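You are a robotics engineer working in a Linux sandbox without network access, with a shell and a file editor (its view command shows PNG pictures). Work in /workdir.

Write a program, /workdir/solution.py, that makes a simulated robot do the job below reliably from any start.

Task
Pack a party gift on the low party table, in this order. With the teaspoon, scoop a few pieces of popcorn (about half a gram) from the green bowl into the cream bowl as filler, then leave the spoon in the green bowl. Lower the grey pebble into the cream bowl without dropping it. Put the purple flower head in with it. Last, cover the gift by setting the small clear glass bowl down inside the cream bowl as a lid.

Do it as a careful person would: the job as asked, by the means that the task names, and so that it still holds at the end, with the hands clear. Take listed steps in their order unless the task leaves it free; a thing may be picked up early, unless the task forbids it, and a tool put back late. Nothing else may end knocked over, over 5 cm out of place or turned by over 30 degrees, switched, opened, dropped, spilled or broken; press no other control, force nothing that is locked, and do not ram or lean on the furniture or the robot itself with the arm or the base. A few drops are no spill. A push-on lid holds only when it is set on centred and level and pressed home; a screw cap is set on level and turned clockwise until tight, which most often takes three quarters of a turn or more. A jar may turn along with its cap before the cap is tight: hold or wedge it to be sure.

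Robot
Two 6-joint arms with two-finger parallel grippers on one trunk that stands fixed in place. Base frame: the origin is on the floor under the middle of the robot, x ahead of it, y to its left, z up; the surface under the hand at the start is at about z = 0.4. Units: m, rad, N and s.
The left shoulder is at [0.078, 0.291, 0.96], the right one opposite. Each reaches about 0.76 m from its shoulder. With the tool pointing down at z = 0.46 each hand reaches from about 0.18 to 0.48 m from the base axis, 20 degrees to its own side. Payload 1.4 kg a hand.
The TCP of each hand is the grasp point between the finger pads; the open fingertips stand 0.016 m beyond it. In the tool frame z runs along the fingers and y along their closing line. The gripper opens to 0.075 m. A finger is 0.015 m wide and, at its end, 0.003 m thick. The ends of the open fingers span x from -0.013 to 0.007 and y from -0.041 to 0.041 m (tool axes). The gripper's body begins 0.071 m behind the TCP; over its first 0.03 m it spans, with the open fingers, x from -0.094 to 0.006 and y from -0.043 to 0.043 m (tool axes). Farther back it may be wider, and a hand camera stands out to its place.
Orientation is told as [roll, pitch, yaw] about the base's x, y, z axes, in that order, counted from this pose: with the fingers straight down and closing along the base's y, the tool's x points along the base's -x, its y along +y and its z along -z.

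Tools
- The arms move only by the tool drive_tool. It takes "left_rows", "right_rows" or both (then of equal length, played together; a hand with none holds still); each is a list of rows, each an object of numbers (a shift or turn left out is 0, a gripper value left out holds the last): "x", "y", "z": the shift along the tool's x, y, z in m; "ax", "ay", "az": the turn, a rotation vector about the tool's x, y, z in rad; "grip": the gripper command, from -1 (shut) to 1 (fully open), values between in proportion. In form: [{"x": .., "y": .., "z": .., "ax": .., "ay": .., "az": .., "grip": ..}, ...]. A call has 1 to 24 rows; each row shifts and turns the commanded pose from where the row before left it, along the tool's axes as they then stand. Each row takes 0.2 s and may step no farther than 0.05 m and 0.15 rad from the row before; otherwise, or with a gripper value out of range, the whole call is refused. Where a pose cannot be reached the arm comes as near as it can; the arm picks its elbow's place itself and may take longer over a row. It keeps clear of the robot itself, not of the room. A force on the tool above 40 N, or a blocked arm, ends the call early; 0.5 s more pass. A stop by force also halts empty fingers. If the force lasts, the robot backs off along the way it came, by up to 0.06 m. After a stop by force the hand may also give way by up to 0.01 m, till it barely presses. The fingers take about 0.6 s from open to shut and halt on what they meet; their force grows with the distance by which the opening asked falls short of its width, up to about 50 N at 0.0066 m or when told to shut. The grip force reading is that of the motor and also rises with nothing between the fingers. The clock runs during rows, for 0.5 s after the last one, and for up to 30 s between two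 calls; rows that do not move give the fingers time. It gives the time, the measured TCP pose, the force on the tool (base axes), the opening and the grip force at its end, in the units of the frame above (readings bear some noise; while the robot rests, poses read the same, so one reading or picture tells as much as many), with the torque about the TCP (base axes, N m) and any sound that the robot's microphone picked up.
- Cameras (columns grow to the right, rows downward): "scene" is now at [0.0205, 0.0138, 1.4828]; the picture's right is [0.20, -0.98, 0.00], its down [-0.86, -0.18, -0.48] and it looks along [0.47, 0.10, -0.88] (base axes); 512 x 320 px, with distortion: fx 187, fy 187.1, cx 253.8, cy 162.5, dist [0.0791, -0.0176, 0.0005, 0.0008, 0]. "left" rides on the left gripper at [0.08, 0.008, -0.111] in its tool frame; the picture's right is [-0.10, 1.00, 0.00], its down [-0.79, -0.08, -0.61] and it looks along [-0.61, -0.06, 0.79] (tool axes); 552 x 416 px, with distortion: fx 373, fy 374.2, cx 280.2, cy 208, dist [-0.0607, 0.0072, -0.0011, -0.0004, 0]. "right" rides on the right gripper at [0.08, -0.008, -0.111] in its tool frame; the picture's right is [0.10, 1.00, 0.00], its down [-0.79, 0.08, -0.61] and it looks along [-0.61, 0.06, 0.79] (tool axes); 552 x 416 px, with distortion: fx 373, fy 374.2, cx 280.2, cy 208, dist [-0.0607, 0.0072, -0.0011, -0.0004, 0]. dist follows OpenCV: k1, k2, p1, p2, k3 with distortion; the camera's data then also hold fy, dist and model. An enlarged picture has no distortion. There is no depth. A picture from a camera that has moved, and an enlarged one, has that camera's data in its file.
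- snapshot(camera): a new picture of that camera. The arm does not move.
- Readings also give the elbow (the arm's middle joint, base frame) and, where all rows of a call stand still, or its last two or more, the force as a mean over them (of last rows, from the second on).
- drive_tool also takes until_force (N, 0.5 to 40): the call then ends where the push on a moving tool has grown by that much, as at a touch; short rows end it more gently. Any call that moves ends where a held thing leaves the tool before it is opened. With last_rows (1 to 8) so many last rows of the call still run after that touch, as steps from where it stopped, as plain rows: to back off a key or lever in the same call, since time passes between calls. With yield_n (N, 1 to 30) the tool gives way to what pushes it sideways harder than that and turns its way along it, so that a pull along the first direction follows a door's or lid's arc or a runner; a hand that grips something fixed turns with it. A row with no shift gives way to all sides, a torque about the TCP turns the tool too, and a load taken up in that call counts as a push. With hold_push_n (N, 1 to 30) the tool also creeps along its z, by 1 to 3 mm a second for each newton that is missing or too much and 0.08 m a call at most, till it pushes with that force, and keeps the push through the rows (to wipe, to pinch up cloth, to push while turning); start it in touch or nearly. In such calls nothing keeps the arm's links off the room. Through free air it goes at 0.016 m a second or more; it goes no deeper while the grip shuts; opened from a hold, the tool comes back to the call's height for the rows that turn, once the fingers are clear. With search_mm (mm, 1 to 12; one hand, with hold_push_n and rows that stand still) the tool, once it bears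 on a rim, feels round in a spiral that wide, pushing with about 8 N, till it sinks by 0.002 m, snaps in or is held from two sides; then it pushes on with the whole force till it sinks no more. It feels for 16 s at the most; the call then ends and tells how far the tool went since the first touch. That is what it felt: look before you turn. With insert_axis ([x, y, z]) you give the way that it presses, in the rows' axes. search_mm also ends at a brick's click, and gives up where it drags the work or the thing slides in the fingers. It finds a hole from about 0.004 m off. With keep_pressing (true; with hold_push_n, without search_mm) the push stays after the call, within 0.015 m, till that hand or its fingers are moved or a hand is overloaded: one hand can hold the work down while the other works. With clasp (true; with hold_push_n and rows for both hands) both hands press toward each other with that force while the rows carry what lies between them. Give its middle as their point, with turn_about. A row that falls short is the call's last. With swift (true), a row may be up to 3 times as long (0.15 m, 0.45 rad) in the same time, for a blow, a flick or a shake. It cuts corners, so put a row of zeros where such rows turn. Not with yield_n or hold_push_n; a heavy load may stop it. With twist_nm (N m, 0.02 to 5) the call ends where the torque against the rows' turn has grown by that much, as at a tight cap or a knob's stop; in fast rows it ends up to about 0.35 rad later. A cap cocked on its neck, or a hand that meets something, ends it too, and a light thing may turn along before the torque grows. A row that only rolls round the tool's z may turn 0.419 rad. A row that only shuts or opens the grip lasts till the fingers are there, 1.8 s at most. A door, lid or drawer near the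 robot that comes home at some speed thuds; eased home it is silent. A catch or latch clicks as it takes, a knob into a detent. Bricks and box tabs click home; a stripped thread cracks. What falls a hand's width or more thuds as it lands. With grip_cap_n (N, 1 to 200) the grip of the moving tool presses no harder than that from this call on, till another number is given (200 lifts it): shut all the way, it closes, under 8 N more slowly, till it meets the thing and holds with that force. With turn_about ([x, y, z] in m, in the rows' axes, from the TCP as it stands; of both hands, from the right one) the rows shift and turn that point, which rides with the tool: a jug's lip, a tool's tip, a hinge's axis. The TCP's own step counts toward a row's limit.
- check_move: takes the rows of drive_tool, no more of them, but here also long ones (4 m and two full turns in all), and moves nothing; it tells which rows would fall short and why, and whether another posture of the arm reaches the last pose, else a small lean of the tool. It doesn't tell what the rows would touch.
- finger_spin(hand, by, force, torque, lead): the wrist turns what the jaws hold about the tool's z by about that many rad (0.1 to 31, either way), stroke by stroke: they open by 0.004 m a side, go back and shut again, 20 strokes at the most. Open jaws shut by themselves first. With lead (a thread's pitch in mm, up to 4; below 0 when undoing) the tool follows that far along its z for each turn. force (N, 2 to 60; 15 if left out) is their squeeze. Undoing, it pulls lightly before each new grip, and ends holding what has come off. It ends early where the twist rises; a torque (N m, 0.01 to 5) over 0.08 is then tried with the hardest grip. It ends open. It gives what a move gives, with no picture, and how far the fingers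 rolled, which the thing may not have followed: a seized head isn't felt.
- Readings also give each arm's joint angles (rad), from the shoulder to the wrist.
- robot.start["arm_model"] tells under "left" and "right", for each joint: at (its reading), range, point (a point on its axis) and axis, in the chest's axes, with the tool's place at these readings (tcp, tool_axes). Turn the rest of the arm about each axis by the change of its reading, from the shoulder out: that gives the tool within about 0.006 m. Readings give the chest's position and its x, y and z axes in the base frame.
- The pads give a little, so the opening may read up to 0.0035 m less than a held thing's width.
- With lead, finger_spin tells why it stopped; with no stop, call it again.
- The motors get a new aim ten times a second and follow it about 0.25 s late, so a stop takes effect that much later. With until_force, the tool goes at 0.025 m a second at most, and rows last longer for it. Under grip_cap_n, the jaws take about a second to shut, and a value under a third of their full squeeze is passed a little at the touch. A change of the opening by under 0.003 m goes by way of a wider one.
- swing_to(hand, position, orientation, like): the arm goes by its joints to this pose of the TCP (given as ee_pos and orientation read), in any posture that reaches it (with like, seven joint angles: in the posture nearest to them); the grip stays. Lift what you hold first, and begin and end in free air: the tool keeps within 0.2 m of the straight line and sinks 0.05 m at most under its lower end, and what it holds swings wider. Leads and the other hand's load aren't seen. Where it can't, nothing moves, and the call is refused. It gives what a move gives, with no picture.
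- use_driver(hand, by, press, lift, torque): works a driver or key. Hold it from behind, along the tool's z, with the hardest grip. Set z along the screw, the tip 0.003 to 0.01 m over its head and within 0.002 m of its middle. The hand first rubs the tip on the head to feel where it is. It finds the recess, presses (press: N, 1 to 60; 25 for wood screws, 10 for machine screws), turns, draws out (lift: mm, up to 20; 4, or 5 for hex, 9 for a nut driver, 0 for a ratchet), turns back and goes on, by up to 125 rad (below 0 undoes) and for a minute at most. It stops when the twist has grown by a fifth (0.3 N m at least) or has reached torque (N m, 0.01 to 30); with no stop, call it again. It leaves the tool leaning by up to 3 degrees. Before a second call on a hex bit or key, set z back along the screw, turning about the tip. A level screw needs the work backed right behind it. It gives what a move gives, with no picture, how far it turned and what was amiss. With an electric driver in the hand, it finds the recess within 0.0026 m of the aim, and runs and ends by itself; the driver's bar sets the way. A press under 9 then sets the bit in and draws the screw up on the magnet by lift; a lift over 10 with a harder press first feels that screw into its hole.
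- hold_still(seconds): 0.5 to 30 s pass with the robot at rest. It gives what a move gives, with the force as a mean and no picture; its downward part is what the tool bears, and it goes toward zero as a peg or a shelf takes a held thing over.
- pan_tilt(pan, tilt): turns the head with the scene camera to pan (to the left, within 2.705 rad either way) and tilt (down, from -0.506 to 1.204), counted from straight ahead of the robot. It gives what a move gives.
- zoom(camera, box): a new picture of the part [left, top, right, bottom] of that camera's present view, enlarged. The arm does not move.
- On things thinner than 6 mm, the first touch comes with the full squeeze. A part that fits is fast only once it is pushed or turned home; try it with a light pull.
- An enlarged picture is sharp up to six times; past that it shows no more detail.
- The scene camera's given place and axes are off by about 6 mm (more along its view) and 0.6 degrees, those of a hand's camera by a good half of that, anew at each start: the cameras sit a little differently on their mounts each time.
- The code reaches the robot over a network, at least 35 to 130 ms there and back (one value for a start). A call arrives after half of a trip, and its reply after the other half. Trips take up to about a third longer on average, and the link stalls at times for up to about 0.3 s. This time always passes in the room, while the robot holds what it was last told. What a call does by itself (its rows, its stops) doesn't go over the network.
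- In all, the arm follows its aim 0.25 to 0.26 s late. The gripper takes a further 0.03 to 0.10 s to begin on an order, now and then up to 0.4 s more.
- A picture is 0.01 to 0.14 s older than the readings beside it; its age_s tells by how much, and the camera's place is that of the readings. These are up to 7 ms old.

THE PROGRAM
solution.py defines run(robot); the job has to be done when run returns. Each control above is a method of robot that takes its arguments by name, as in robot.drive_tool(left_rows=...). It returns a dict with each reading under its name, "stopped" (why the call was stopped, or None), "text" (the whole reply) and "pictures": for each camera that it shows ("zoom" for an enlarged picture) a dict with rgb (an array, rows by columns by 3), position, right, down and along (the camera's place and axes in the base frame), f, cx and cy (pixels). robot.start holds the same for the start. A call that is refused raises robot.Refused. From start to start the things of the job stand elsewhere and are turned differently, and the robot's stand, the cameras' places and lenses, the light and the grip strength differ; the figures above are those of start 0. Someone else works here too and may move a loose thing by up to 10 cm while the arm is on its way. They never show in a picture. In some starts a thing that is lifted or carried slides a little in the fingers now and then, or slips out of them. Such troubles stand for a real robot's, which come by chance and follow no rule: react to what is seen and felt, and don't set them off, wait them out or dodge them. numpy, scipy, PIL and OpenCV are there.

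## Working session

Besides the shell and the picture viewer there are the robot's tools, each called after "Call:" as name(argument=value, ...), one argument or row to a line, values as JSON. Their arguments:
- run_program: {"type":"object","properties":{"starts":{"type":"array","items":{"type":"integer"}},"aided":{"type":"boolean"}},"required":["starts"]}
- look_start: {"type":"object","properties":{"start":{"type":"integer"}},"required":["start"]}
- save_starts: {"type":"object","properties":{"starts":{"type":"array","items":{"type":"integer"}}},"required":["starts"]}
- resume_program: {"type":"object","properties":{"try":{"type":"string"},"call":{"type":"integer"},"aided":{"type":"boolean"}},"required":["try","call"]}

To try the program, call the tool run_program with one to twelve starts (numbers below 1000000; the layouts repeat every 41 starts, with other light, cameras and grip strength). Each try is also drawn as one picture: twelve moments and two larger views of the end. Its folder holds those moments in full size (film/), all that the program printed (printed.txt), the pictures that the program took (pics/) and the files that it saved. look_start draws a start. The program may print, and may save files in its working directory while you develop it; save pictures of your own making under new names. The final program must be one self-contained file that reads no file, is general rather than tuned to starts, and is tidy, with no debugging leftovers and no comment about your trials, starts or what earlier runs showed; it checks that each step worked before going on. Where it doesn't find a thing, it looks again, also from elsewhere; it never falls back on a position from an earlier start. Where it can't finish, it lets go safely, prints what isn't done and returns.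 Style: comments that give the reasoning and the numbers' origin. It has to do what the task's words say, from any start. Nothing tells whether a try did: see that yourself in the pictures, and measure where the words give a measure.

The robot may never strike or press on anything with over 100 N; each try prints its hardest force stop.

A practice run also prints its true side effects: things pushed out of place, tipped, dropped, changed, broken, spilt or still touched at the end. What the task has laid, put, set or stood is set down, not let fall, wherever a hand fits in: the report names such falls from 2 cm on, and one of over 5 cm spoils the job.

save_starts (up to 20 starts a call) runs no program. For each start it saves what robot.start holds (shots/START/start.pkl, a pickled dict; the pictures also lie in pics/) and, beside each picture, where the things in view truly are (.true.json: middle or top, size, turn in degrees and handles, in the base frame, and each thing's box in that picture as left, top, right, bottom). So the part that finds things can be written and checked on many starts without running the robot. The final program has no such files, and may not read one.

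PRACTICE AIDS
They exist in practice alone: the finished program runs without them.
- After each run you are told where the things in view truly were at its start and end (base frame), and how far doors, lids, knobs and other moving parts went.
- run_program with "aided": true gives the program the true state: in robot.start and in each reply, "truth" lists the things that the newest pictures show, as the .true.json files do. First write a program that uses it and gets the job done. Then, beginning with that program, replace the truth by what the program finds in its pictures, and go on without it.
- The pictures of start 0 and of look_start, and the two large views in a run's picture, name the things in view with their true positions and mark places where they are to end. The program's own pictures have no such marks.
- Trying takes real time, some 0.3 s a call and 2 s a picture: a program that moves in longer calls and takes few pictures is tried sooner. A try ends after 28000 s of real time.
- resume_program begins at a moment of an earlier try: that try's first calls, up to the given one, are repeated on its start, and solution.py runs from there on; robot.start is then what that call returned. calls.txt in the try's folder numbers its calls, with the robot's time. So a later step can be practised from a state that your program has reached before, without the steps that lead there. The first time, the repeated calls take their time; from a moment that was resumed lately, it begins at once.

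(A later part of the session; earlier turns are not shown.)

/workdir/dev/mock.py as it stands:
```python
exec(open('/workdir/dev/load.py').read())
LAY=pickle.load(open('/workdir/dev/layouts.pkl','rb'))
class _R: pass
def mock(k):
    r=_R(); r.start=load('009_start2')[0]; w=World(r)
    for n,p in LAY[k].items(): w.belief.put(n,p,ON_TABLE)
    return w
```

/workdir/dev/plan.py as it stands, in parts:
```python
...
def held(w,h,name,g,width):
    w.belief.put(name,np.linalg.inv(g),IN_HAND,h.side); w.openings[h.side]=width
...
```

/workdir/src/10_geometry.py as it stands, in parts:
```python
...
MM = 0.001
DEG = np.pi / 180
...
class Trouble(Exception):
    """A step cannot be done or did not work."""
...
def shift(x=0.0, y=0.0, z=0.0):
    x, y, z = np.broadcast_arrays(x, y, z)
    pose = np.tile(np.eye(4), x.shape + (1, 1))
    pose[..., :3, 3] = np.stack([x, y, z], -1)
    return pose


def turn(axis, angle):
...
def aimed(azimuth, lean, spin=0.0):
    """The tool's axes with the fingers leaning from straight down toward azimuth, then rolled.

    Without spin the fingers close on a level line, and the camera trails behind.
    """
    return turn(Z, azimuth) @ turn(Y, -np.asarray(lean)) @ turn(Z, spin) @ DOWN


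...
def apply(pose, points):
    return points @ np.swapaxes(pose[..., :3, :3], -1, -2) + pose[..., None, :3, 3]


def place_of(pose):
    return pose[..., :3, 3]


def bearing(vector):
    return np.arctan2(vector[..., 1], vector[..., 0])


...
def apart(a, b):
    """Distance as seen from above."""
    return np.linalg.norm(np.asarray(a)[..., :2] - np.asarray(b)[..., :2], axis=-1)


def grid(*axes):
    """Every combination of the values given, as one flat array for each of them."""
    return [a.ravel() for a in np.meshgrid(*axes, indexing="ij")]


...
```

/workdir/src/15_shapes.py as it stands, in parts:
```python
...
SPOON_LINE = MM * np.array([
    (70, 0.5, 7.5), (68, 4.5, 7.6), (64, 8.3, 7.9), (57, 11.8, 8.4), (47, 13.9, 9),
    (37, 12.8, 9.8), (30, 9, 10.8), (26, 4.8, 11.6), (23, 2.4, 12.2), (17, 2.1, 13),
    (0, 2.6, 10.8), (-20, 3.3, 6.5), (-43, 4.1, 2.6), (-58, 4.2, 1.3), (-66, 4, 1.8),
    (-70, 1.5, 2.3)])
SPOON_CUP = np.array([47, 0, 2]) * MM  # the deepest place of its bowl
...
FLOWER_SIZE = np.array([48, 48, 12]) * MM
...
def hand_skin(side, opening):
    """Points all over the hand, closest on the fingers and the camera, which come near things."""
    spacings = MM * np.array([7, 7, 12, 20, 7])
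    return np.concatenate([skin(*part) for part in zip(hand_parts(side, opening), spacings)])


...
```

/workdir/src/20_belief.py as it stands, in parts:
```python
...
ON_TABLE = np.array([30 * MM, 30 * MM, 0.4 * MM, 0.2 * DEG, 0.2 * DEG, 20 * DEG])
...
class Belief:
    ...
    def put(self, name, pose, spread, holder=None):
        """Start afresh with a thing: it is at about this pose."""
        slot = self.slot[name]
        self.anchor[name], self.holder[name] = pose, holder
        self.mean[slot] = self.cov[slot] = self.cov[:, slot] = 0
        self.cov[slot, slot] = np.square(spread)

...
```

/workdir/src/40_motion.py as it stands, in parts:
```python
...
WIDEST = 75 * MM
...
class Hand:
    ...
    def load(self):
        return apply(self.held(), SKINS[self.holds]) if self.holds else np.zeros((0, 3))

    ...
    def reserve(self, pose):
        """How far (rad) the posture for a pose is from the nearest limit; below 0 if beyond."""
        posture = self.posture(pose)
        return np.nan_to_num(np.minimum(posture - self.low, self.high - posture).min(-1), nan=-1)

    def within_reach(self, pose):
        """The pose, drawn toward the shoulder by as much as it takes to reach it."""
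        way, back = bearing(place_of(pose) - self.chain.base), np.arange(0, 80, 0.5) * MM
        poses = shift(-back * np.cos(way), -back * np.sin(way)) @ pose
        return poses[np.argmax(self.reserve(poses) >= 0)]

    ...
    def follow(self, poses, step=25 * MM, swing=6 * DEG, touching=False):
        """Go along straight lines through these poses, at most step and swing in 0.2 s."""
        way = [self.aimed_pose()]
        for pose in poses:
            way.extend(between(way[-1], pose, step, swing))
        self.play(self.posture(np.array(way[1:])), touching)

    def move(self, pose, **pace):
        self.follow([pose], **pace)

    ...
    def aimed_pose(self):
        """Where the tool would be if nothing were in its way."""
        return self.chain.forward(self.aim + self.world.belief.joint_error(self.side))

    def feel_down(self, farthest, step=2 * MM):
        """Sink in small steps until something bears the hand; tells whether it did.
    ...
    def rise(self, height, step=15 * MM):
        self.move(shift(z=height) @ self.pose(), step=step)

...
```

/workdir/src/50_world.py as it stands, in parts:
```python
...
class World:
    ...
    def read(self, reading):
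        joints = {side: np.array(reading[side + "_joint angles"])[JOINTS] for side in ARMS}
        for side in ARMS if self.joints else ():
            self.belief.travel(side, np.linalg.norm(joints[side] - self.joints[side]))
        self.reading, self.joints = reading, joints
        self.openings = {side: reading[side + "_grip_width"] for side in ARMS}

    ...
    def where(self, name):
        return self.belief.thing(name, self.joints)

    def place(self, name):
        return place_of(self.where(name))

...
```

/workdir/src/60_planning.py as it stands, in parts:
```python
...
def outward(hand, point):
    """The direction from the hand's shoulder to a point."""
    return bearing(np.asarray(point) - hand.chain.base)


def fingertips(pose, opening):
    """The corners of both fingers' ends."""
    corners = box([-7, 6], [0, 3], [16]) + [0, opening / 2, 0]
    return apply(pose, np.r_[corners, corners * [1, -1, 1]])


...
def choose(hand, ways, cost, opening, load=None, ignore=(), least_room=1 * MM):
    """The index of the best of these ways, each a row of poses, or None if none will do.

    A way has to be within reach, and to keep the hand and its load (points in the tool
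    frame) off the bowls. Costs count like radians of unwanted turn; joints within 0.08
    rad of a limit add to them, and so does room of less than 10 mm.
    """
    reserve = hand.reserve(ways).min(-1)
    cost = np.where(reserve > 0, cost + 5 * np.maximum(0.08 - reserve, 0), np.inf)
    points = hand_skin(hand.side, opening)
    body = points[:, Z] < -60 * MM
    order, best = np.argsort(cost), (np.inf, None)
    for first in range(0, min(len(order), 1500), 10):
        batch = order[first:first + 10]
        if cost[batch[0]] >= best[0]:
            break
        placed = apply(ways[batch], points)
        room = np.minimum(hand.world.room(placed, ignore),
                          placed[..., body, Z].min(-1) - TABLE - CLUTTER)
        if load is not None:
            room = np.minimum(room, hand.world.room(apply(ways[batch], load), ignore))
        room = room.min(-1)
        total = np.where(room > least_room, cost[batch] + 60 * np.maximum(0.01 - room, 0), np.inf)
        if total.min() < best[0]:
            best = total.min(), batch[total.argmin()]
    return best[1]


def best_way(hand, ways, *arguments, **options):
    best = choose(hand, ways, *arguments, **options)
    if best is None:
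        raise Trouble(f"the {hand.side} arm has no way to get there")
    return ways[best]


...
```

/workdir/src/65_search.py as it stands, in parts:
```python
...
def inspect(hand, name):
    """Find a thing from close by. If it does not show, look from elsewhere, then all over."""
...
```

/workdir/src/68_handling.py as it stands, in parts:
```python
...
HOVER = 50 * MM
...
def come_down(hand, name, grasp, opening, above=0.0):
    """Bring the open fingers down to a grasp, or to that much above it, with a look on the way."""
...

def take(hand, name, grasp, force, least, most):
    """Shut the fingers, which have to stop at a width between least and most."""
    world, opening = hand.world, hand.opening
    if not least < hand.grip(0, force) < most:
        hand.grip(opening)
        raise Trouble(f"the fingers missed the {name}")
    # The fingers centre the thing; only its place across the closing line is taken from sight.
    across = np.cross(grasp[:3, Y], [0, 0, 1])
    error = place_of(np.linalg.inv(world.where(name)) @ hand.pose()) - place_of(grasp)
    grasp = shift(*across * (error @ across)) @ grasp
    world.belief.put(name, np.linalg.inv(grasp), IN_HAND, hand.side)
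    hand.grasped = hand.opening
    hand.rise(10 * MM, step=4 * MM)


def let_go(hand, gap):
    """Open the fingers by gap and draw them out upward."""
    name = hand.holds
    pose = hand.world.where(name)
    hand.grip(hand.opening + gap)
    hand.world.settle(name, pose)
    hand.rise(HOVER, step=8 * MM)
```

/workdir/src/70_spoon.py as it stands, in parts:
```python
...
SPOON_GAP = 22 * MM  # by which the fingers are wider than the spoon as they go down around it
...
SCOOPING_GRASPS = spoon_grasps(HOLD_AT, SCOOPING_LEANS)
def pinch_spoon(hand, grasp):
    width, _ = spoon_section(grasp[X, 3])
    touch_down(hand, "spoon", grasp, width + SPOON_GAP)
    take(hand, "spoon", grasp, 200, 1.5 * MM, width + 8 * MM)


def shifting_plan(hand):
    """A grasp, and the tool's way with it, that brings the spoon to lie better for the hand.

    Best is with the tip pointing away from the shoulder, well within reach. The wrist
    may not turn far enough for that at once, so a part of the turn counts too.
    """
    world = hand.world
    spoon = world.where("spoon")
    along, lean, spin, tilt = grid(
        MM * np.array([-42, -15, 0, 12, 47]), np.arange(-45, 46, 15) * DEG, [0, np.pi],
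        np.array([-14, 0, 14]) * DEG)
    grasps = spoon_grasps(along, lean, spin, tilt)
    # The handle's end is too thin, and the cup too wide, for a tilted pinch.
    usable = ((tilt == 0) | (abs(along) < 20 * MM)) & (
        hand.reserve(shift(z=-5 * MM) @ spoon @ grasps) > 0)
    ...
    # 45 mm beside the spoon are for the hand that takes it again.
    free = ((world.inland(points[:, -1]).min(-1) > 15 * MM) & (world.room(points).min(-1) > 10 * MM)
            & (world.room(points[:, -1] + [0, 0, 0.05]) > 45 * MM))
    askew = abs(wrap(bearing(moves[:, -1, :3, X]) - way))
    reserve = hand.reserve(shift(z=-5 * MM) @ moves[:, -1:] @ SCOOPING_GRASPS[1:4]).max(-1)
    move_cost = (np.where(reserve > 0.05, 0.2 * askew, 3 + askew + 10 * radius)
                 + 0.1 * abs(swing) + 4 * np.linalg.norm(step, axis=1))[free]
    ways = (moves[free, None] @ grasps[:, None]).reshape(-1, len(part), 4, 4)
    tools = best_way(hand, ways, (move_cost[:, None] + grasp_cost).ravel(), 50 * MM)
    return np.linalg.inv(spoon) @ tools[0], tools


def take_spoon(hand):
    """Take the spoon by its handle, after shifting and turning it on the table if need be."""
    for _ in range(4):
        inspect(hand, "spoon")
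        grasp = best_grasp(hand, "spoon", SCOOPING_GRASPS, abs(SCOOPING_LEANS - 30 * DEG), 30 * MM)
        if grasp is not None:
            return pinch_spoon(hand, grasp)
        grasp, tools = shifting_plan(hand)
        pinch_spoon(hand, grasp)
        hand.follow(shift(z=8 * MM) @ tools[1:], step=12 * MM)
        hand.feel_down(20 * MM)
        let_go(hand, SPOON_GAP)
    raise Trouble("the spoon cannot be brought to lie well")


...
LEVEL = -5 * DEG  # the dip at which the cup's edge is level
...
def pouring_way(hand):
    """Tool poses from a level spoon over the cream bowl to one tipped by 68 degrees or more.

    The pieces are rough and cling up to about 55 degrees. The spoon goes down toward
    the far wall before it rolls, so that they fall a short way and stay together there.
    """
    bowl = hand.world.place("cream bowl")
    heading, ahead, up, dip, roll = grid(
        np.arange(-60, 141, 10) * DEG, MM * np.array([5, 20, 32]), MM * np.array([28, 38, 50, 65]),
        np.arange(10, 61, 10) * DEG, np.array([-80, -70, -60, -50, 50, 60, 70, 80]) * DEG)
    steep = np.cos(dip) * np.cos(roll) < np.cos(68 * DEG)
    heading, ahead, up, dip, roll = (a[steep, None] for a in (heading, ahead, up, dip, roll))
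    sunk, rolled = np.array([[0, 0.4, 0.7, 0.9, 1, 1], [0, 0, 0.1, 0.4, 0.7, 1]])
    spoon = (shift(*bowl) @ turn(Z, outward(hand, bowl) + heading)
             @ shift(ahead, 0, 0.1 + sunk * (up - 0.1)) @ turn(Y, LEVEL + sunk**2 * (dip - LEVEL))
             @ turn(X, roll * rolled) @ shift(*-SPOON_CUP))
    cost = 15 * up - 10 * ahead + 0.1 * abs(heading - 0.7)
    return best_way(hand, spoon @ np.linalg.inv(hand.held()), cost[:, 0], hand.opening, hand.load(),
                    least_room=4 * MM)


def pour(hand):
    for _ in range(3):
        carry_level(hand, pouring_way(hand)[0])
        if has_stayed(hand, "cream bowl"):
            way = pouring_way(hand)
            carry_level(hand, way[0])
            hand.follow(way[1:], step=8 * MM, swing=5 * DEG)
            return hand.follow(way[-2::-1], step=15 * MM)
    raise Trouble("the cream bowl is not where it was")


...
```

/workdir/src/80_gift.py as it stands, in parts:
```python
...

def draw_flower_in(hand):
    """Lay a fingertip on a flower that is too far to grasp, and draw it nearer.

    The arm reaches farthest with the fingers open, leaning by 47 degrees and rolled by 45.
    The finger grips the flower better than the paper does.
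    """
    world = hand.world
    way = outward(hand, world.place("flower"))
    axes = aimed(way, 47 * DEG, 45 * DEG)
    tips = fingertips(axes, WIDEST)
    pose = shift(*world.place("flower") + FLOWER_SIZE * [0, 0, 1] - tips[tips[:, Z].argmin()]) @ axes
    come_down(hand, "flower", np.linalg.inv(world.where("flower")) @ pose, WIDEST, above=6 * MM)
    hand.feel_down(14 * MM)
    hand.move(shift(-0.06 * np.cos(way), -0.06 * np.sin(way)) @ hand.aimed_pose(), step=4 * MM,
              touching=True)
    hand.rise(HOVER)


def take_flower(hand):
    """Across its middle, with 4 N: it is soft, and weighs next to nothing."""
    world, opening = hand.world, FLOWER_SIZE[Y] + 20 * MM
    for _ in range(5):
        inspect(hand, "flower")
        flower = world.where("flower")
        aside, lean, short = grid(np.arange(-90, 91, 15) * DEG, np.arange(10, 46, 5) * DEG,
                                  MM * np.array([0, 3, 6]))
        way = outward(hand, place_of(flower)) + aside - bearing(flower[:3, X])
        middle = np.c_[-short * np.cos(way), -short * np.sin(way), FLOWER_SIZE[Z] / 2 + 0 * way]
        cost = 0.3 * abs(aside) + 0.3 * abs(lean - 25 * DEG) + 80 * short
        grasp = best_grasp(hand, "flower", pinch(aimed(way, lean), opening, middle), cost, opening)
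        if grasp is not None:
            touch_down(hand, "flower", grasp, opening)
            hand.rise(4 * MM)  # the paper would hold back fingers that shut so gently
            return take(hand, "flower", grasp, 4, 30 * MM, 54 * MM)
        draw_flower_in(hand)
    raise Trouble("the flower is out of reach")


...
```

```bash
    # The fingers follow the wall's slope, and end 15 mm under the rim.
    grasps = (turn(Z, way) @ shift(-54 * MM, 0, 25 * MM) @ aimed(0.0, 28 * DEG, spin)
              @ shift(z=-16 * MM))
    grasp = best_grasp(hand, "glass bowl", grasps, 0.3 * abs(aside) + 0.01 * spin, 28 * MM,
                       ignore=["glass bowl"])
    if grasp is None:
        raise Trouble("the glass bowl is out of reach")
    come_down(hand, "glass bowl", grasp, 28 * MM)
    take(hand, "glass bowl", grasp, 200, 1.5 * MM, 8 * MM)


def lid_place(hand):
    """The tool's pose for setting the glass on the pebble, in the middle of the cream bowl."""
    world = hand.world
    foot = world.ground("glass bowl", world.place("cream bowl"))
    tools = shift(*foot) @ turn(Z, np.arange(0, 360, 10) * DEG) @ np.linalg.inv(hand.held())
    change = np.linalg.norm(hand.posture(tools) - hand.joints, axis=-1)
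    return best_way(hand, raised(tools, 0, HOVER), 0.2 * change, 12 * MM, least_room=-3 * MM)[0]


def set_lid(world):
    hand = world.hands["left"]
    if not hand.holds:
        take_glass(hand)
    sink_to(hand, over_cream(hand, lambda: lid_place(hand)), above=10 * MM)
    hand.feel_down(12 * MM)
    let_go(hand, 9 * MM)
    check_in_cream(hand, "glass bowl")
    park(hand)
E
cat > src/90_run.py <<'E'


# --------------------------------------------------------------------------- the job


def find_things(world):
    for hand in world.hands.values():
        park(hand)
    world.turn_head(0.0, 1.15)  # straight ahead and down: the table's near half is in view
    world.find_table(world.view("scene", [0.5, 0, TABLE], 0.7))
    search(world, *THINGS)
    for side, bowl in (("left", "cream bowl"), ("right", "green bowl")):
        calibrate(world.hands[side], bowl)
        if side == "left":
            park(world.hands[side])


def recover(world):
    """After a mishap: note what has slipped out of the fingers, and lift the hands clear."""
    world.call("hold_still", seconds=1.5)
    for hand in world.hands.values():
        if hand.has_lost():
            world.settle(hand.holds, world.where(hand.holds))
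        if hand.pose()[Z, 3] < CLEAR:
            hand.rise(HOVER)


STEPS = [(find_things, "find the things"),
         (scoop_popcorn, "scoop the popcorn into the cream bowl"),
         (leave_spoon, "leave the spoon in the green bowl"),
         (lower_pebble, "lower the pebble into the cream bowl"),
         (put_flower, "put the flower in with it"),
         (set_lid, "cover the gift with the glass bowl")]


def succeeds(world, step):
    for _ in range(6):
        try:
            step(world)
            return True
        except (Trouble, world.robot.Refused) as trouble:
            print(f"{step.__name__}: {trouble}")
            recover(world)
    return False


def run(robot):
    world = World(robot)
    for done, (step, _) in enumerate(STEPS):
        if not succeeds(world, step):
            print("Not done:", "; ".join(words for _, words in STEPS[done:]))
            return
    print("The gift is packed.")
E
python3 - <<'E'
s=open('/workdir/dev/debug.py').read()
s=s.replace("def _p(self, postures, touching=False, **o):\n    try: _play(self, postures, touching, **o)","def _p(self, postures, touching=False):\n    try: _play(self, postures, touching)")
s=s.replace("np.round((self.joints - postures[-1]) * 1e3).astype(int), 'F', self.force,","np.nan_to_num(np.round((self.joints - postures[-1]) * 1e3)).astype(int), 'F', np.array(self.world.reading[self.side + '_ft_force']),")
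s=s.replace("tag=self.tag,","tag=self.tag or '/'.join(_STACK[-2:]), papers=list(self.papers[a['camera']]),").replace("a['camera'], self.tag)","a['camera'], _REC[-1]['tag'])")
s=s.replace("_run = run\n",'''_STACK = []
def _wrap(name):
    f = globals()[name]
    def g(*a, **k):
        _STACK.append(name); say('>>', name, *[x for x in a if isinstance(x, str)])
        try:
            r = f(*a, **k)
            if name.startswith('popcorn_'): say('COUNT', name, len(r))
            if name == 'has_stayed' and not r: say('NOT STAYED')
            return r
        except Trouble as e: say('TROUBLE', name, e); raise
        finally: _STACK.pop()
    g.__name__ = name; globals()[name] = g
for _n in 'find_things search calibrate inspect has_stayed take_spoon pinch_spoon shifting_plan go_through_green pour popcorn_in_cream popcorn_on_spoon scoop_popcorn leave_spoon take_pebble lower_pebble draw_flower_in take_flower put_flower take_glass set_lid over_cream check_in_cream recover let_go'.split():
    if _n in globals(): _wrap(_n)
STEPS = [(globals()[f.__name__], t) for f, t in STEPS]
_feel = Hand.feel_down
def _f(self, *a, **k):
    r = _feel(self, *a, **k); say('TOUCH', r, 'tip %.1f' % ((fingertips(self.pose(), self.opening)[:, Z].min() - TABLE) * 1e3), 'load %.1f' % ((apply(self.pose(), self.load())[:, Z].min() - TABLE) * 1e3) if self.holds else ''); return r
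Hand.feel_down = _f
_view = World.view
_NAMES = {'spoon': 'teaspoon', 'pebble': 'painted pebble', 'flower': 'fresh flower head', 'glass bowl': 'glass rinse bowl'}
def _v(self, *a, **k):
    v = _view(self, *a, **k)
    for h in self.hands.values():
        for t in (self.truth or []):
            if h.holds and t['name'] == _NAMES[h.holds]:
                P = self.where(h.holds); T = true_poses(self.truth); off = next((place_of(T[b]) - self.place(b) for b in BOWLS[::-1] if b in T), np.zeros(3))
                say('HELD', h.holds, 'true-believed', (np.array(t['centre']) - off - apply(P, np.array([[0, 0, t['size'][2] / 2]]))[0]) * 1e3, 'yaw', t['yaw'], '%.0f' % (bearing(P[:3, 0]) / DEG), 'tilt', t['tilt'], '%.0f' % (np.arccos(min(P[2, 2], 1)) / DEG), 'w %.1f' % (h.opening * 1e3))
    return v
World.view = _v
_run = run
''')
open('/workdir/dev/debug.py','w').write(s)
E
dev/build.sh
cat > dev/plan.py <<'E'
exec(open('/workdir/dev/mock.py').read())
import time
def held(w,h,name,g,width):
    w.belief.put(name,np.linalg.inv(g),IN_HAND,h.side); w.openings[h.side]=width
for k in LAY:
    t0=time.time(); w=mock(k); h=w.hands['right']; out=[k]
    w.inland=lambda p: np.minimum(p[...,0]-.30,p[...,1]+.45)
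    w.mounts['scene']=shift(.02,0,1.48)
    try:
        for n in range(4):
            g=best_grasp(h,'spoon',SCOOPING_GRASPS,abs(SCOOPING_LEANS-30*DEG),.03)
            if g is not None: break
            g0,tools=shifting_plan(h); a=w.where('spoon'); w.belief.put('spoon',tools[-1]@np.linalg.inv(g0),ON_TABLE); b=w.where('spoon')
            out.append('shift(at %.0f z%s: %.0f->%.0f %.0fmm)'%(g0[0,3]*1e3,g0[:3,2].round(1),bearing(a[:3,0])/DEG,bearing(b[:3,0])/DEG,apart(place_of(a),place_of(b))*1e3))
        held(w,h,'spoon',g,.006); H=h.held()
        W=way_in_green(h,SCOOP); S=(W@H)[2]; out.append('scoop %.0f roll %.0f'%(bearing(S[:3,0])/DEG,np.arcsin(S[2,1])/DEG))
        way_in_green(h,LAY_DOWN); showing_pose(h)
        W=pouring_way(h); S=(W@H)[-1]; c=apply(S,SPOON_CUP[None])[0]-w.place('cream bowl'); out.append('pour head %.0f dip %.0f roll %.0f r %.0f z %.0f'%(bearing(S[:3,0])/DEG,-np.arcsin(S[2,0])/DEG,np.arctan2(S[2,1],S[2,2])/DEG,apart(c,[0,0])*1e3,c[2]*1e3))
    except Trouble as e: out.append('TROUBLE '+str(e))
    print(*out,'%.1fs'%(time.time()-t0))
E
python3 dev/plan.py
```

```text
1949 solution.py
0 shift(at -6 z[ 0.5  0.2 -0.8]: -56->-16 29mm) scoop 67 roll 0 pour head 106 dip 50 roll -60 r 20 z 38 0.4s
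1 scoop 76 roll -0 pour head 1 dip 50 roll 60 r 32 z 65 0.3s
2 scoop 102 roll 0 pour head 110 dip 50 roll -60 r 5 z 38 0.2s
3 shift(at 3 z[-0.5 -0.  -0.9]: 179->-101 70mm) scoop 73 roll -0 pour head 0 dip 40 roll 70 r 32 z 65 0.2s
4 shift(at -0 z[ 0.  0. -1.]: -133->-73 25mm) scoop 101 roll -0 pour head -20 dip 50 roll 60 r 5 z 65 0.3s
5 shift(at 0 z[ 0.  0. -1.]: 168->68 30mm) scoop 76 roll 0 pour head 24 dip 40 roll 70 r 20 z 50 0.3s
6 shift(at 0 z[ 0.  0. -1.]: 125->65 80mm) scoop 70 roll 0 pour head 31 dip 30 roll 70 r 32 z 65 0.3s
7 shift(at -0 z[ 0.  0. -1.]: 104->44 30mm) scoop 101 roll 0 pour head 37 dip 30 roll 70 r 32 z 65 0.2s
8 scoop 71 roll 0 pour head 110 dip 50 roll -60 r 5 z 38 0.2s
9 TROUBLE the right arm has no way to get there 0.0s
10 scoop 74 roll 0 pour head 110 dip 50 roll -60 r 5 z 38 0.1s
11 shift(at -3 z[ 0.3  0.2 -0.9]: -78->2 56mm) scoop 72 roll 0 pour head 22 dip 30 roll 70 r 32 z 65 0.2s
12 scoop 110 roll -0 pour head 16 dip 30 roll 70 r 32 z 65 0.1s
13 scoop 87 roll 0 TROUBLE the right arm has no way to get there 0.1s
14 shift(at 0 z[ 0.  0. -1.]: 106->26 39mm) scoop 65 roll 0 pour head 94 dip 50 roll -60 r 20 z 38 0.2s
15 TROUBLE the right arm has no way to get there 0.0s
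16 shift(at 6 z[-0.5 -0.2 -0.8]: 148->-132 121mm) shift(at 0 z[ 0.  0. -1.]: -132->-32 0mm) scoop 66 roll 0 pour head 95 dip 50 roll -60 r 20 z 38 0.3s
17 scoop 66 roll 0 pour head 106 dip 50 roll -60 r 20 z 38 0.2s
18 shift(at -50 z[ 0.5  0.  -0.9]: 23->3 47mm) scoop 106 roll 0 pour head 27 dip 30 roll 70 r 20 z 65 0.2s
19 shift(at 0 z[ 0.  0. -1.]: -140->-20 38mm) scoop 73 roll 0 pour head 33 dip 30 roll 70 r 32 z 50 0.2s
20 shift(at -0 z[-0.  -0.2 -1. ]: 175->55 132mm) scoop 74 roll 0 pour head 107 dip 50 roll -60 r 20 z 38 0.2s
21 shift(at -0 z[ 0.  0. -1.]: 102->42 120mm) scoop 72 roll 0 pour head 40 dip 30 roll 70 r 32 z 50 0.3s
22 scoop 84 roll 0 pour head -0 dip 40 roll 70 r 20 z 50 0.1s
23 shift(at 0 z[ 0.  0. -1.]: 109->49 50mm) scoop 70 roll 0 pour head 25 dip 50 roll 60 r 20 z 38 0.3s
24 shift(at 13 z[-0.3 -0.  -1. ]: 177->77 49mm) scoop 82 roll 0 pour head 4 dip 30 roll 70 r 32 z 65 0.2s
25 scoop 67 roll 0 pour head 9 dip 50 roll 60 r 20 z 38 0.2s
26 scoop 86 roll -0 TROUBLE the right arm has no way to get there 0.1s
27 TROUBLE the right arm has no way to get there 0.0s
28 shift(at 0 z[ 0.  0. -1.]: -176->-76 77mm) scoop 83 roll -0 pour head 17 dip 30 roll 70 r 32 z 65 0.2s
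29 shift(at -3 z[ 0.3 -0.2 -0.9]: 92->32 25mm) scoop 74 roll 0 pour head 26 dip 30 roll 70 r 32 z 50 0.2s
30 TROUBLE the right arm has no way to get there 0.0s
31 scoop 83 roll 0 pour head 110 dip 50 roll -60 r 5 z 38 0.1s
32 scoop 81 roll 0 pour head 13 dip 40 roll 70 r 32 z 65 0.1s
33 scoop 108 roll 0 pour head 87 dip 30 roll -70 r 20 z 65 0.1s
34 scoop 73 roll -0 pour head 110 dip 50 roll -60 r 5 z 38 0.1s
35 shift(at 0 z[ 0.  0. -1.]: 153->53 49mm) scoop 70 roll 0 pour head -0 dip 40 roll 70 r 32 z 65 0.2s
36 shift(at -3 z[ 0.3 -0.2 -0.9]: 80->20 2mm) scoop 74 roll 0 pour head 38 dip 20 roll 70 r 32 z 65 0.2s
37 TROUBLE the right arm has no way to get there 0.0s
38 shift(at -2 z[ 0.3 -0.  -1. ]: -110->-10 0mm) scoop 84 roll 0 pour head 88 dip 30 roll -70 r 20 z 65 0.2s
39 shift(at 2 z[-0.3 -0.  -1. ]: -174->66 8mm) scoop 72 roll 0 pour head 110 dip 50 roll -60 r 5 z 38 0.2s
```

```bash
cd /workdir && cat > dev/ed.py <<'E'
def sub(f,a,b,n=1):
    f='/workdir/src/'+f if '/' not in f else f
    s=open(f).read(); assert a in s,(f,a); open(f,'w').write(s.replace(a,b,n))
def cut(f,a,b,new=''):
    """replace from the start of a up to the start of b"""
    f='/workdir/src/'+f if '/' not in f else f
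    s=open(f).read(); i=s.index(a); j=s.index(b,i+1) if b else len(s); open(f,'w').write(s[:i]+new+s[j:])
E
python3 - <<'E'
exec(open('/workdir/dev/ed.py').read())
cut('80_gift.py','def draw_flower_in','def take_flower')
sub('80_gift.py','        draw_flower_in(hand)\n','        draw_in(hand, "flower", FLOWER_SIZE * [0, 0, 1])\n')
sub('68_handling.py','def take(','''def draw_in(hand, name, point):
    """Lay a fingertip on a thing that is too far to grasp, and draw it 5 cm nearer.

    point is the place for the finger, in the thing's frame; what is beyond reach of it
    is left out. The finger clings to the thing better than the paper does. The arm
    reaches farthest with the fingers open, leaning by 47 degrees and rolled by 45.
    """
    world = hand.world
    point = apply(world.where(name), point[None])[0]
    way = outward(hand, point)
    back = shift(-0.06 * np.cos(way), -0.06 * np.sin(way))  # the arm gives way by 1-2 cm
    aside, spin = grid(np.array([0, -20, 20]) * DEG, np.array([45, -45]) * DEG)
    strokes = []
    for axes in aimed(way + aside, 47 * DEG, spin):
        tips = fingertips(axes, WIDEST)
        pose = shift(*point - tips[tips[:, Z].argmin()]) @ axes
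        strokes.append([hand.within_reach(pose), back @ hand.within_reach(pose), pose])
    strokes = np.array(strokes)
    best = choose(hand, strokes[:, :2], abs(aside), WIDEST)
    if best is None:
        raise Trouble(f"the {name} is out of reach")
    come_down(hand, name, np.linalg.inv(world.where(name)) @ strokes[best, 2], WIDEST, above=6 * MM)
    hand.feel_down(14 * MM)
    hand.move(back @ hand.aimed_pose(), step=4 * MM, touching=True)
    hand.rise(HOVER)


def take(''')
sub('60_planning.py','np.where(reserve > 0, cost','np.where(reserve >= 0, cost')
sub('70_spoon.py','''    may not turn far enough for that at once, so a part of the turn counts too.
''','''    may not turn far enough for that at once, so a part of the turn counts too.
    Gives None if no part of the spoon can be pinched.
''')
sub('70_spoon.py','''    tools = best_way(hand, ways, (move_cost[:, None] + grasp_cost).ravel(), 50 * MM)
    return np.linalg.inv(spoon) @ tools[0], tools
''','''    best = choose(hand, ways, (move_cost[:, None] + grasp_cost).ravel(), 50 * MM)
    return None if best is None else ways[best]
''')
sub('70_spoon.py','''"""A grasp, and the tool's way with it, that brings the spoon to lie better for the hand.''','''"""The tool's way, from a grasp on, that brings the spoon to lie better for the hand.''')
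sub('70_spoon.py','''        grasp, tools = shifting_plan(hand)
        pinch_spoon(hand, grasp)
        hand.follow(shift(z=8 * MM) @ tools[1:], step=12 * MM)
        hand.feel_down(20 * MM)
        let_go(hand, SPOON_GAP)
''','''        spoon, way = hand.world.where("spoon"), shifting_plan(hand)
        if way is None:
            ends = np.array([SPOON_CUP, SPOON_LINE[-3] * [1, 0, 1]])
            draw_in(hand, "spoon", ends[apart(apply(spoon, ends), hand.chain.base).argmin()])
        else:
            pinch_spoon(hand, np.linalg.inv(spoon) @ way[0])
            hand.follow(shift(z=8 * MM) @ way[1:], step=12 * MM)
            hand.feel_down(20 * MM)
            let_go(hand, SPOON_GAP)
''')
sub('70_spoon.py','for _ in range(4):\n        inspect(hand, "spoon")','for _ in range(6):\n        inspect(hand, "spoon")')
cut('70_spoon.py','    heading, ahead, up, dip, roll = grid(','def pour(','''    heading, ahead, short, up, dip, roll = grid(
        np.arange(-100, 121, 20) * DEG, MM * np.array([8, 28]), MM * np.array([0, 22]),
        MM * np.array([30, 42, 58, 75]), np.arange(10, 71, 10) * DEG, np.arange(-80, 81, 10) * DEG)
    tipped = np.arccos(np.cos(dip) * np.cos(roll))
    heading, ahead, short, up, dip, roll = (a[abs(tipped - 73 * DEG) < 5 * DEG, None]
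                                            for a in (heading, ahead, short, up, dip, roll))
    sunk, rolled = np.array([[0, 0.4, 0.7, 0.9, 1], [0, 0, 0.2, 0.6, 1]])
    spoon = (shift(*bowl) @ turn(Z, outward(hand, bowl)) @ shift(-short) @ turn(Z, heading)
             @ shift(ahead, 0, 0.1 + sunk * (up - 0.1)) @ turn(Y, LEVEL + sunk**2 * (dip - LEVEL))
             @ turn(X, roll * rolled) @ shift(*-SPOON_CUP))
    cost = 15 * up - 12 * apart(apply(spoon[:, -1:], SPOON_CUP[None])[:, 0], bowl) + 0.1 * abs(heading - 0.7)
    return best_way(hand, spoon @ np.linalg.inv(hand.held()), cost[:, 0], hand.opening, hand.load(),
                    least_room=4 * MM)


''')
sub('/workdir/dev/debug.py','draw_flower_in','draw_in')
sub('/workdir/dev/plan.py',"g0,tools=shifting_plan(h); a=w.where('spoon');","""tools=shifting_plan(h); a=w.where('spoon')
            if tools is None:
                az=outward(h,place_of(a)); w.belief.put('spoon',shift(-.045*np.cos(az),-.045*np.sin(az))@a,ON_TABLE); out.append('draw'); continue
            g0=np.linalg.inv(a)@tools[0];""")
E
python3 dev/plan.py | sed 's/shift([^)]*)/S/g'
```

```text
0 S scoop 67 roll 0 pour head -24 dip 70 roll 50 r 26 z 42 0.3s
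1 scoop 76 roll -0 pour head -59 dip 70 roll 10 r 28 z 42 0.2s
2 scoop 102 roll 0 pour head 0 dip 50 roll 60 r 18 z 42 0.2s
3 S scoop 73 roll -0 pour head -20 dip 60 roll 50 r 26 z 42 0.3s
4 S scoop 101 roll -0 pour head -40 dip 60 roll 50 r 32 z 58 0.2s
5 S scoop 76 roll 0 pour head 24 dip 30 roll 70 r 28 z 58 0.3s
6 S scoop 70 roll 0 pour head 21 dip 50 roll 60 r 15 z 42 0.3s
7 S scoop 101 roll 0 pour head 27 dip 50 roll 70 r 28 z 58 0.3s
8 scoop 71 roll 0 pour head 0 dip 50 roll 60 r 18 z 42 0.2s
9 draw S scoop 69 roll 0 pour head -24 dip 50 roll 60 r 26 z 42 0.4s
10 scoop 74 roll 0 pour head 0 dip 50 roll 60 r 18 z 42 0.2s
11 S scoop 72 roll 0 pour head 22 dip 30 roll 70 r 28 z 58 0.3s
12 scoop 110 roll -0 pour head 6 dip 50 roll 60 r 28 z 58 0.1s
13 scoop 87 roll 0 TROUBLE the right arm has no way to get there 0.1s
14 S scoop 65 roll 0 pour head 94 dip 50 roll -60 r 19 z 42 0.3s
15 draw S scoop 117 roll -0 pour head 1 dip 40 roll 70 r 17 z 75 0.2s
16 S S scoop 66 roll 0 pour head 95 dip 50 roll -60 r 19 z 42 0.4s
17 scoop 66 roll 0 pour head -24 dip 50 roll 60 r 26 z 42 0.3s
18 S scoop 106 roll 0 pour head 27 dip 30 roll 70 r 11 z 58 0.2s
19 S scoop 73 roll 0 pour head 23 dip 50 roll 70 r 28 z 42 0.3s
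20 S scoop 74 roll 0 pour head -23 dip 60 roll 50 r 26 z 42 0.3s
21 S scoop 72 roll 0 pour head 50 dip 20 roll 70 r 28 z 75 0.4s
22 scoop 84 roll 0 pour head -0 dip 50 roll 60 r 18 z 42 0.1s
23 S scoop 70 roll 0 pour head 25 dip 50 roll 60 r 28 z 42 0.3s
24 S scoop 82 roll 0 pour head 4 dip 40 roll 70 r 28 z 58 0.2s
25 scoop 67 roll 0 pour head 19 dip 50 roll 60 r 15 z 42 0.2s
26 scoop 86 roll -0 pour head 7 dip 30 roll 70 r 28 z 75 0.2s
27 draw S scoop 74 roll 0 pour head 28 dip 30 roll 70 r 28 z 58 0.2s
28 S scoop 83 roll -0 pour head 27 dip 30 roll 70 r 15 z 58 0.3s
29 S scoop 74 roll 0 pour head 26 dip 20 roll 70 r 28 z 58 0.2s
30 draw S scoop 98 roll 0 pour head 1 dip 40 roll 70 r 17 z 58 0.2s
31 scoop 83 roll 0 pour head 0 dip 50 roll 60 r 18 z 42 0.1s
32 scoop 81 roll 0 pour head 3 dip 50 roll 60 r 18 z 42 0.1s
33 scoop 108 roll 0 pour head 97 dip 50 roll -70 r 19 z 42 0.1s
34 scoop 73 roll -0 pour head 100 dip 50 roll -60 r 19 z 42 0.2s
35 S scoop 70 roll 0 pour head 100 dip 50 roll -70 r 19 z 42 0.2s
36 S scoop 74 roll 0 pour head 28 dip 40 roll 70 r 28 z 42 0.2s
37 draw S scoop 68 roll 0 pour head -24 dip 50 roll 60 r 26 z 42 0.3s
38 S scoop 84 roll 0 pour head 98 dip 50 roll -70 r 19 z 42 0.3s
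39 S scoop 72 roll 0 pour head 0 dip 50 roll 60 r 18 z 42 0.2s
```

```bash
cd /workdir && python3 - <<'E'
exec(open('/workdir/dev/mock.py').read())
w=mock(2); h=w.hands['right']; L=w.hands['left']
print(sorted([(round(apart(place_of(LAY[k]['cream bowl']),h.chain.base),3),k) for k in LAY])[-8:])
print(sorted([(round(apart(place_of(LAY[k]['cream bowl']),L.chain.base),3),k) for k in LAY])[-8:])
print(sorted([(round(apart(place_of(LAY[k]['glass bowl']),L.chain.base),3),k) for k in LAY])[-8:])
print(sorted([(round(apart(place_of(LAY[k]['green bowl']),h.chain.base),3),k) for k in LAY])[-8:])
print(sorted([(round(apart(place_of(LAY[k]['green bowl']),place_of(LAY[k]['cream bowl'])),3),k) for k in LAY])[:8])
print(sorted([(round(apart(place_of(LAY[k]['glass bowl']),place_of(LAY[k]['cream bowl'])),3),k) for k in LAY])[:8])
print(sorted([(round(apart(place_of(LAY[k]['glass bowl']),place_of(LAY[k]['flower'])),3),k) for k in LAY])[:8])
print([round(bearing(LAY[k]['pebble'][:3,0])/DEG) for k in LAY])
w=mock(13); h=w.hands['right']; bowl=w.place('cream bowl'); print(bowl, outward(h,bowl)/DEG)
for g in SCOOPING_GRASPS[::2]:
    heading,short,up,dip,roll=grid(np.arange(-100,121,10)*DEG,MM*np.array([0,20,35]),MM*np.array([42,58,75,90]),np.arange(0,71,10)*DEG,np.arange(-80,81,10)*DEG)
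    t=np.arccos(np.cos(dip)*np.cos(roll)); m=abs(t-73*DEG)<5*DEG; heading,short,up,dip,roll=[a[m] for a in (heading,short,up,dip,roll)]
    S=shift(*bowl)@turn(Z,outward(h,bowl))@shift(-short,0,up)@turn(Z,heading)@turn(Y,dip)@turn(X,roll)@shift(*-SPOON_CUP)
    S0=shift(*bowl)@turn(Z,outward(h,bowl))@shift(-short,0,.1)@turn(Z,heading)@turn(Y,LEVEL)@shift(*-SPOON_CUP)
    ok=h.reserve(S@g)>0; ok0=h.reserve(S0@g)>0
    room=w.room(apply(S[ok]@g,hand_skin('right',.006)))
    A=np.c_[heading/DEG,short*1e3,up*1e3,dip/DEG,roll/DEG,ok0][ok][room>.004]; print(len(A)); print(A[np.argsort(A[:,2])][:12].tolist())
E
```

```text
[(np.float64(0.521), 22), (np.float64(0.53), 35), (np.float64(0.532), 26), (np.float64(0.545), 24), (np.float64(0.55), 33), (np.float64(0.552), 38), (np.float64(0.581), 15), (np.float64(0.581), 30)]
[(np.float64(0.5), 0), (np.float64(0.504), 9), (np.float64(0.504), 17), (np.float64(0.504), 37), (np.float64(0.505), 38), (np.float64(0.516), 16), (np.float64(0.516), 33), (np.float64(0.521), 14)]
[(np.float64(0.459), 16), (np.float64(0.459), 17), (np.float64(0.459), 20), (np.float64(0.459), 37), (np.float64(0.484), 15), (np.float64(0.484), 30), (np.float64(0.492), 33), (np.float64(0.492), 38)]
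[(np.float64(0.422), 31), (np.float64(0.427), 30), (np.float64(0.43), 12), (np.float64(0.436), 7), (np.float64(0.441), 15), (np.float64(0.442), 18), (np.float64(0.443), 2), (np.float64(0.467), 33)]
[(np.float64(0.16), 37), (np.float64(0.163), 22), (np.float64(0.163), 23), (np.float64(0.164), 10), (np.float64(0.164), 31), (np.float64(0.166), 6), (np.float64(0.166), 9), (np.float64(0.168), 2)]
[(np.float64(0.153), 26), (np.float64(0.154), 35), (np.float64(0.156), 38), (np.float64(0.16), 16), (np.float64(0.161), 22), (np.float64(0.162), 14), (np.float64(0.162), 36), (np.float64(0.163), 32)]
[(np.float64(0.105), 30), (np.float64(0.108), 33), (np.float64(0.113), 16), (np.float64(0.114), 39), (np.float64(0.115), 17), (np.float64(0.116), 4), (np.float64(0.117), 8), (np.float64(0.117), 29)]
[180, 180, 180, 180, 180, 180, 180, 180, 180, 180, 180, 180, 180, 180, 180, 180, 180, 180, 180, 180, 180, 180, 180, 180, 180, 180, 180, 180, 180, 180, 180, 180, 180, 180, 180, 180, 180, 180, 180, 180]
[0.36 0.08 0.4 ] 51.707804588863645
326
[[-100.0, 0.0, 42.0, 70.0, 20.0, 0.0], [-90.0, 35.0, 42.0, 70.0, 20.0, 0.0], [-90.0, 35.0, 42.0, 70.0, 29.999999999999996, 0.0], [-80.0, 20.0, 42.0, 59.99999999999999, 50.0, 0.0], [-80.0, 35.0, 42.0, 59.99999999999999, 50.0, 0.0], [-80.0, 35.0, 42.0, 70.0, 29.999999999999996, 0.0], [-80.0, 20.0, 42.0, 70.0, 29.999999999999996, 0.0], [-80.0, 35.0, 42.0, 70.0, 40.0, 0.0], [-70.0, 20.0, 42.0, 59.99999999999999, 50.0, 0.0], [-59.99999999999999, 35.0, 42.0, 59.99999999999999, 50.0, 0.0], [-50.0, 0.0, 42.0, 50.0, 59.99999999999999, 0.0], [-70.0, 35.0, 42.0, 59.99999999999999, 50.0, 0.0]]
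509
[[-100.0, 0.0, 42.0, 70.0, 10.0, 0.0], [-100.0, 0.0, 42.0, 70.0, 20.0, 0.0], [-90.0, 20.0, 42.0, 70.0, 29.999999999999996, 0.0], [-90.0, 20.0, 42.0, 70.0, 20.0, 0.0], [-80.0, 0.0, 42.0, 59.99999999999999, 50.0, 0.0], [-90.0, 35.0, 42.0, 70.0, 29.999999999999996, 0.0], [-90.0, 35.0, 42.0, 70.0, 20.0, 0.0], [-90.0, 35.0, 42.0, 70.0, 10.0, 0.0], [-20.0, 20.0, 42.0, 40.0, 70.0, 0.0], [-20.0, 20.0, 42.0, 50.0, 70.0, 0.0], [-80.0, 0.0, 42.0, 70.0, 40.0, 0.0], [-20.0, 35.0, 42.0, 50.0, 59.99999999999999, 0.0]]
655
[[-100.0, 0.0, 42.0, 70.0, 10.0, 0.0], [-100.0, 0.0, 42.0, 70.0, 20.0, 0.0], [-10.0, 35.0, 42.0, 29.999999999999996, 70.0, 0.0], [-10.0, 35.0, 42.0, 40.0, 70.0, 0.0], [-10.0, 35.0, 42.0, 50.0, 59.99999999999999, 0.0], [-10.0, 35.0, 42.0, 50.0, 70.0, 0.0], [-80.0, 0.0, 42.0, 59.99999999999999, 50.0, 0.0], [-80.0, 0.0, 42.0, 70.0, 20.0, 0.0], [-80.0, 0.0, 42.0, 70.0, 29.999999999999996, 0.0], [-80.0, 0.0, 42.0, 70.0, 40.0, 0.0], [-80.0, 20.0, 42.0, 59.99999999999999, 50.0, 0.0], [-80.0, 20.0, 42.0, 70.0, 20.0, 0.0]]
```

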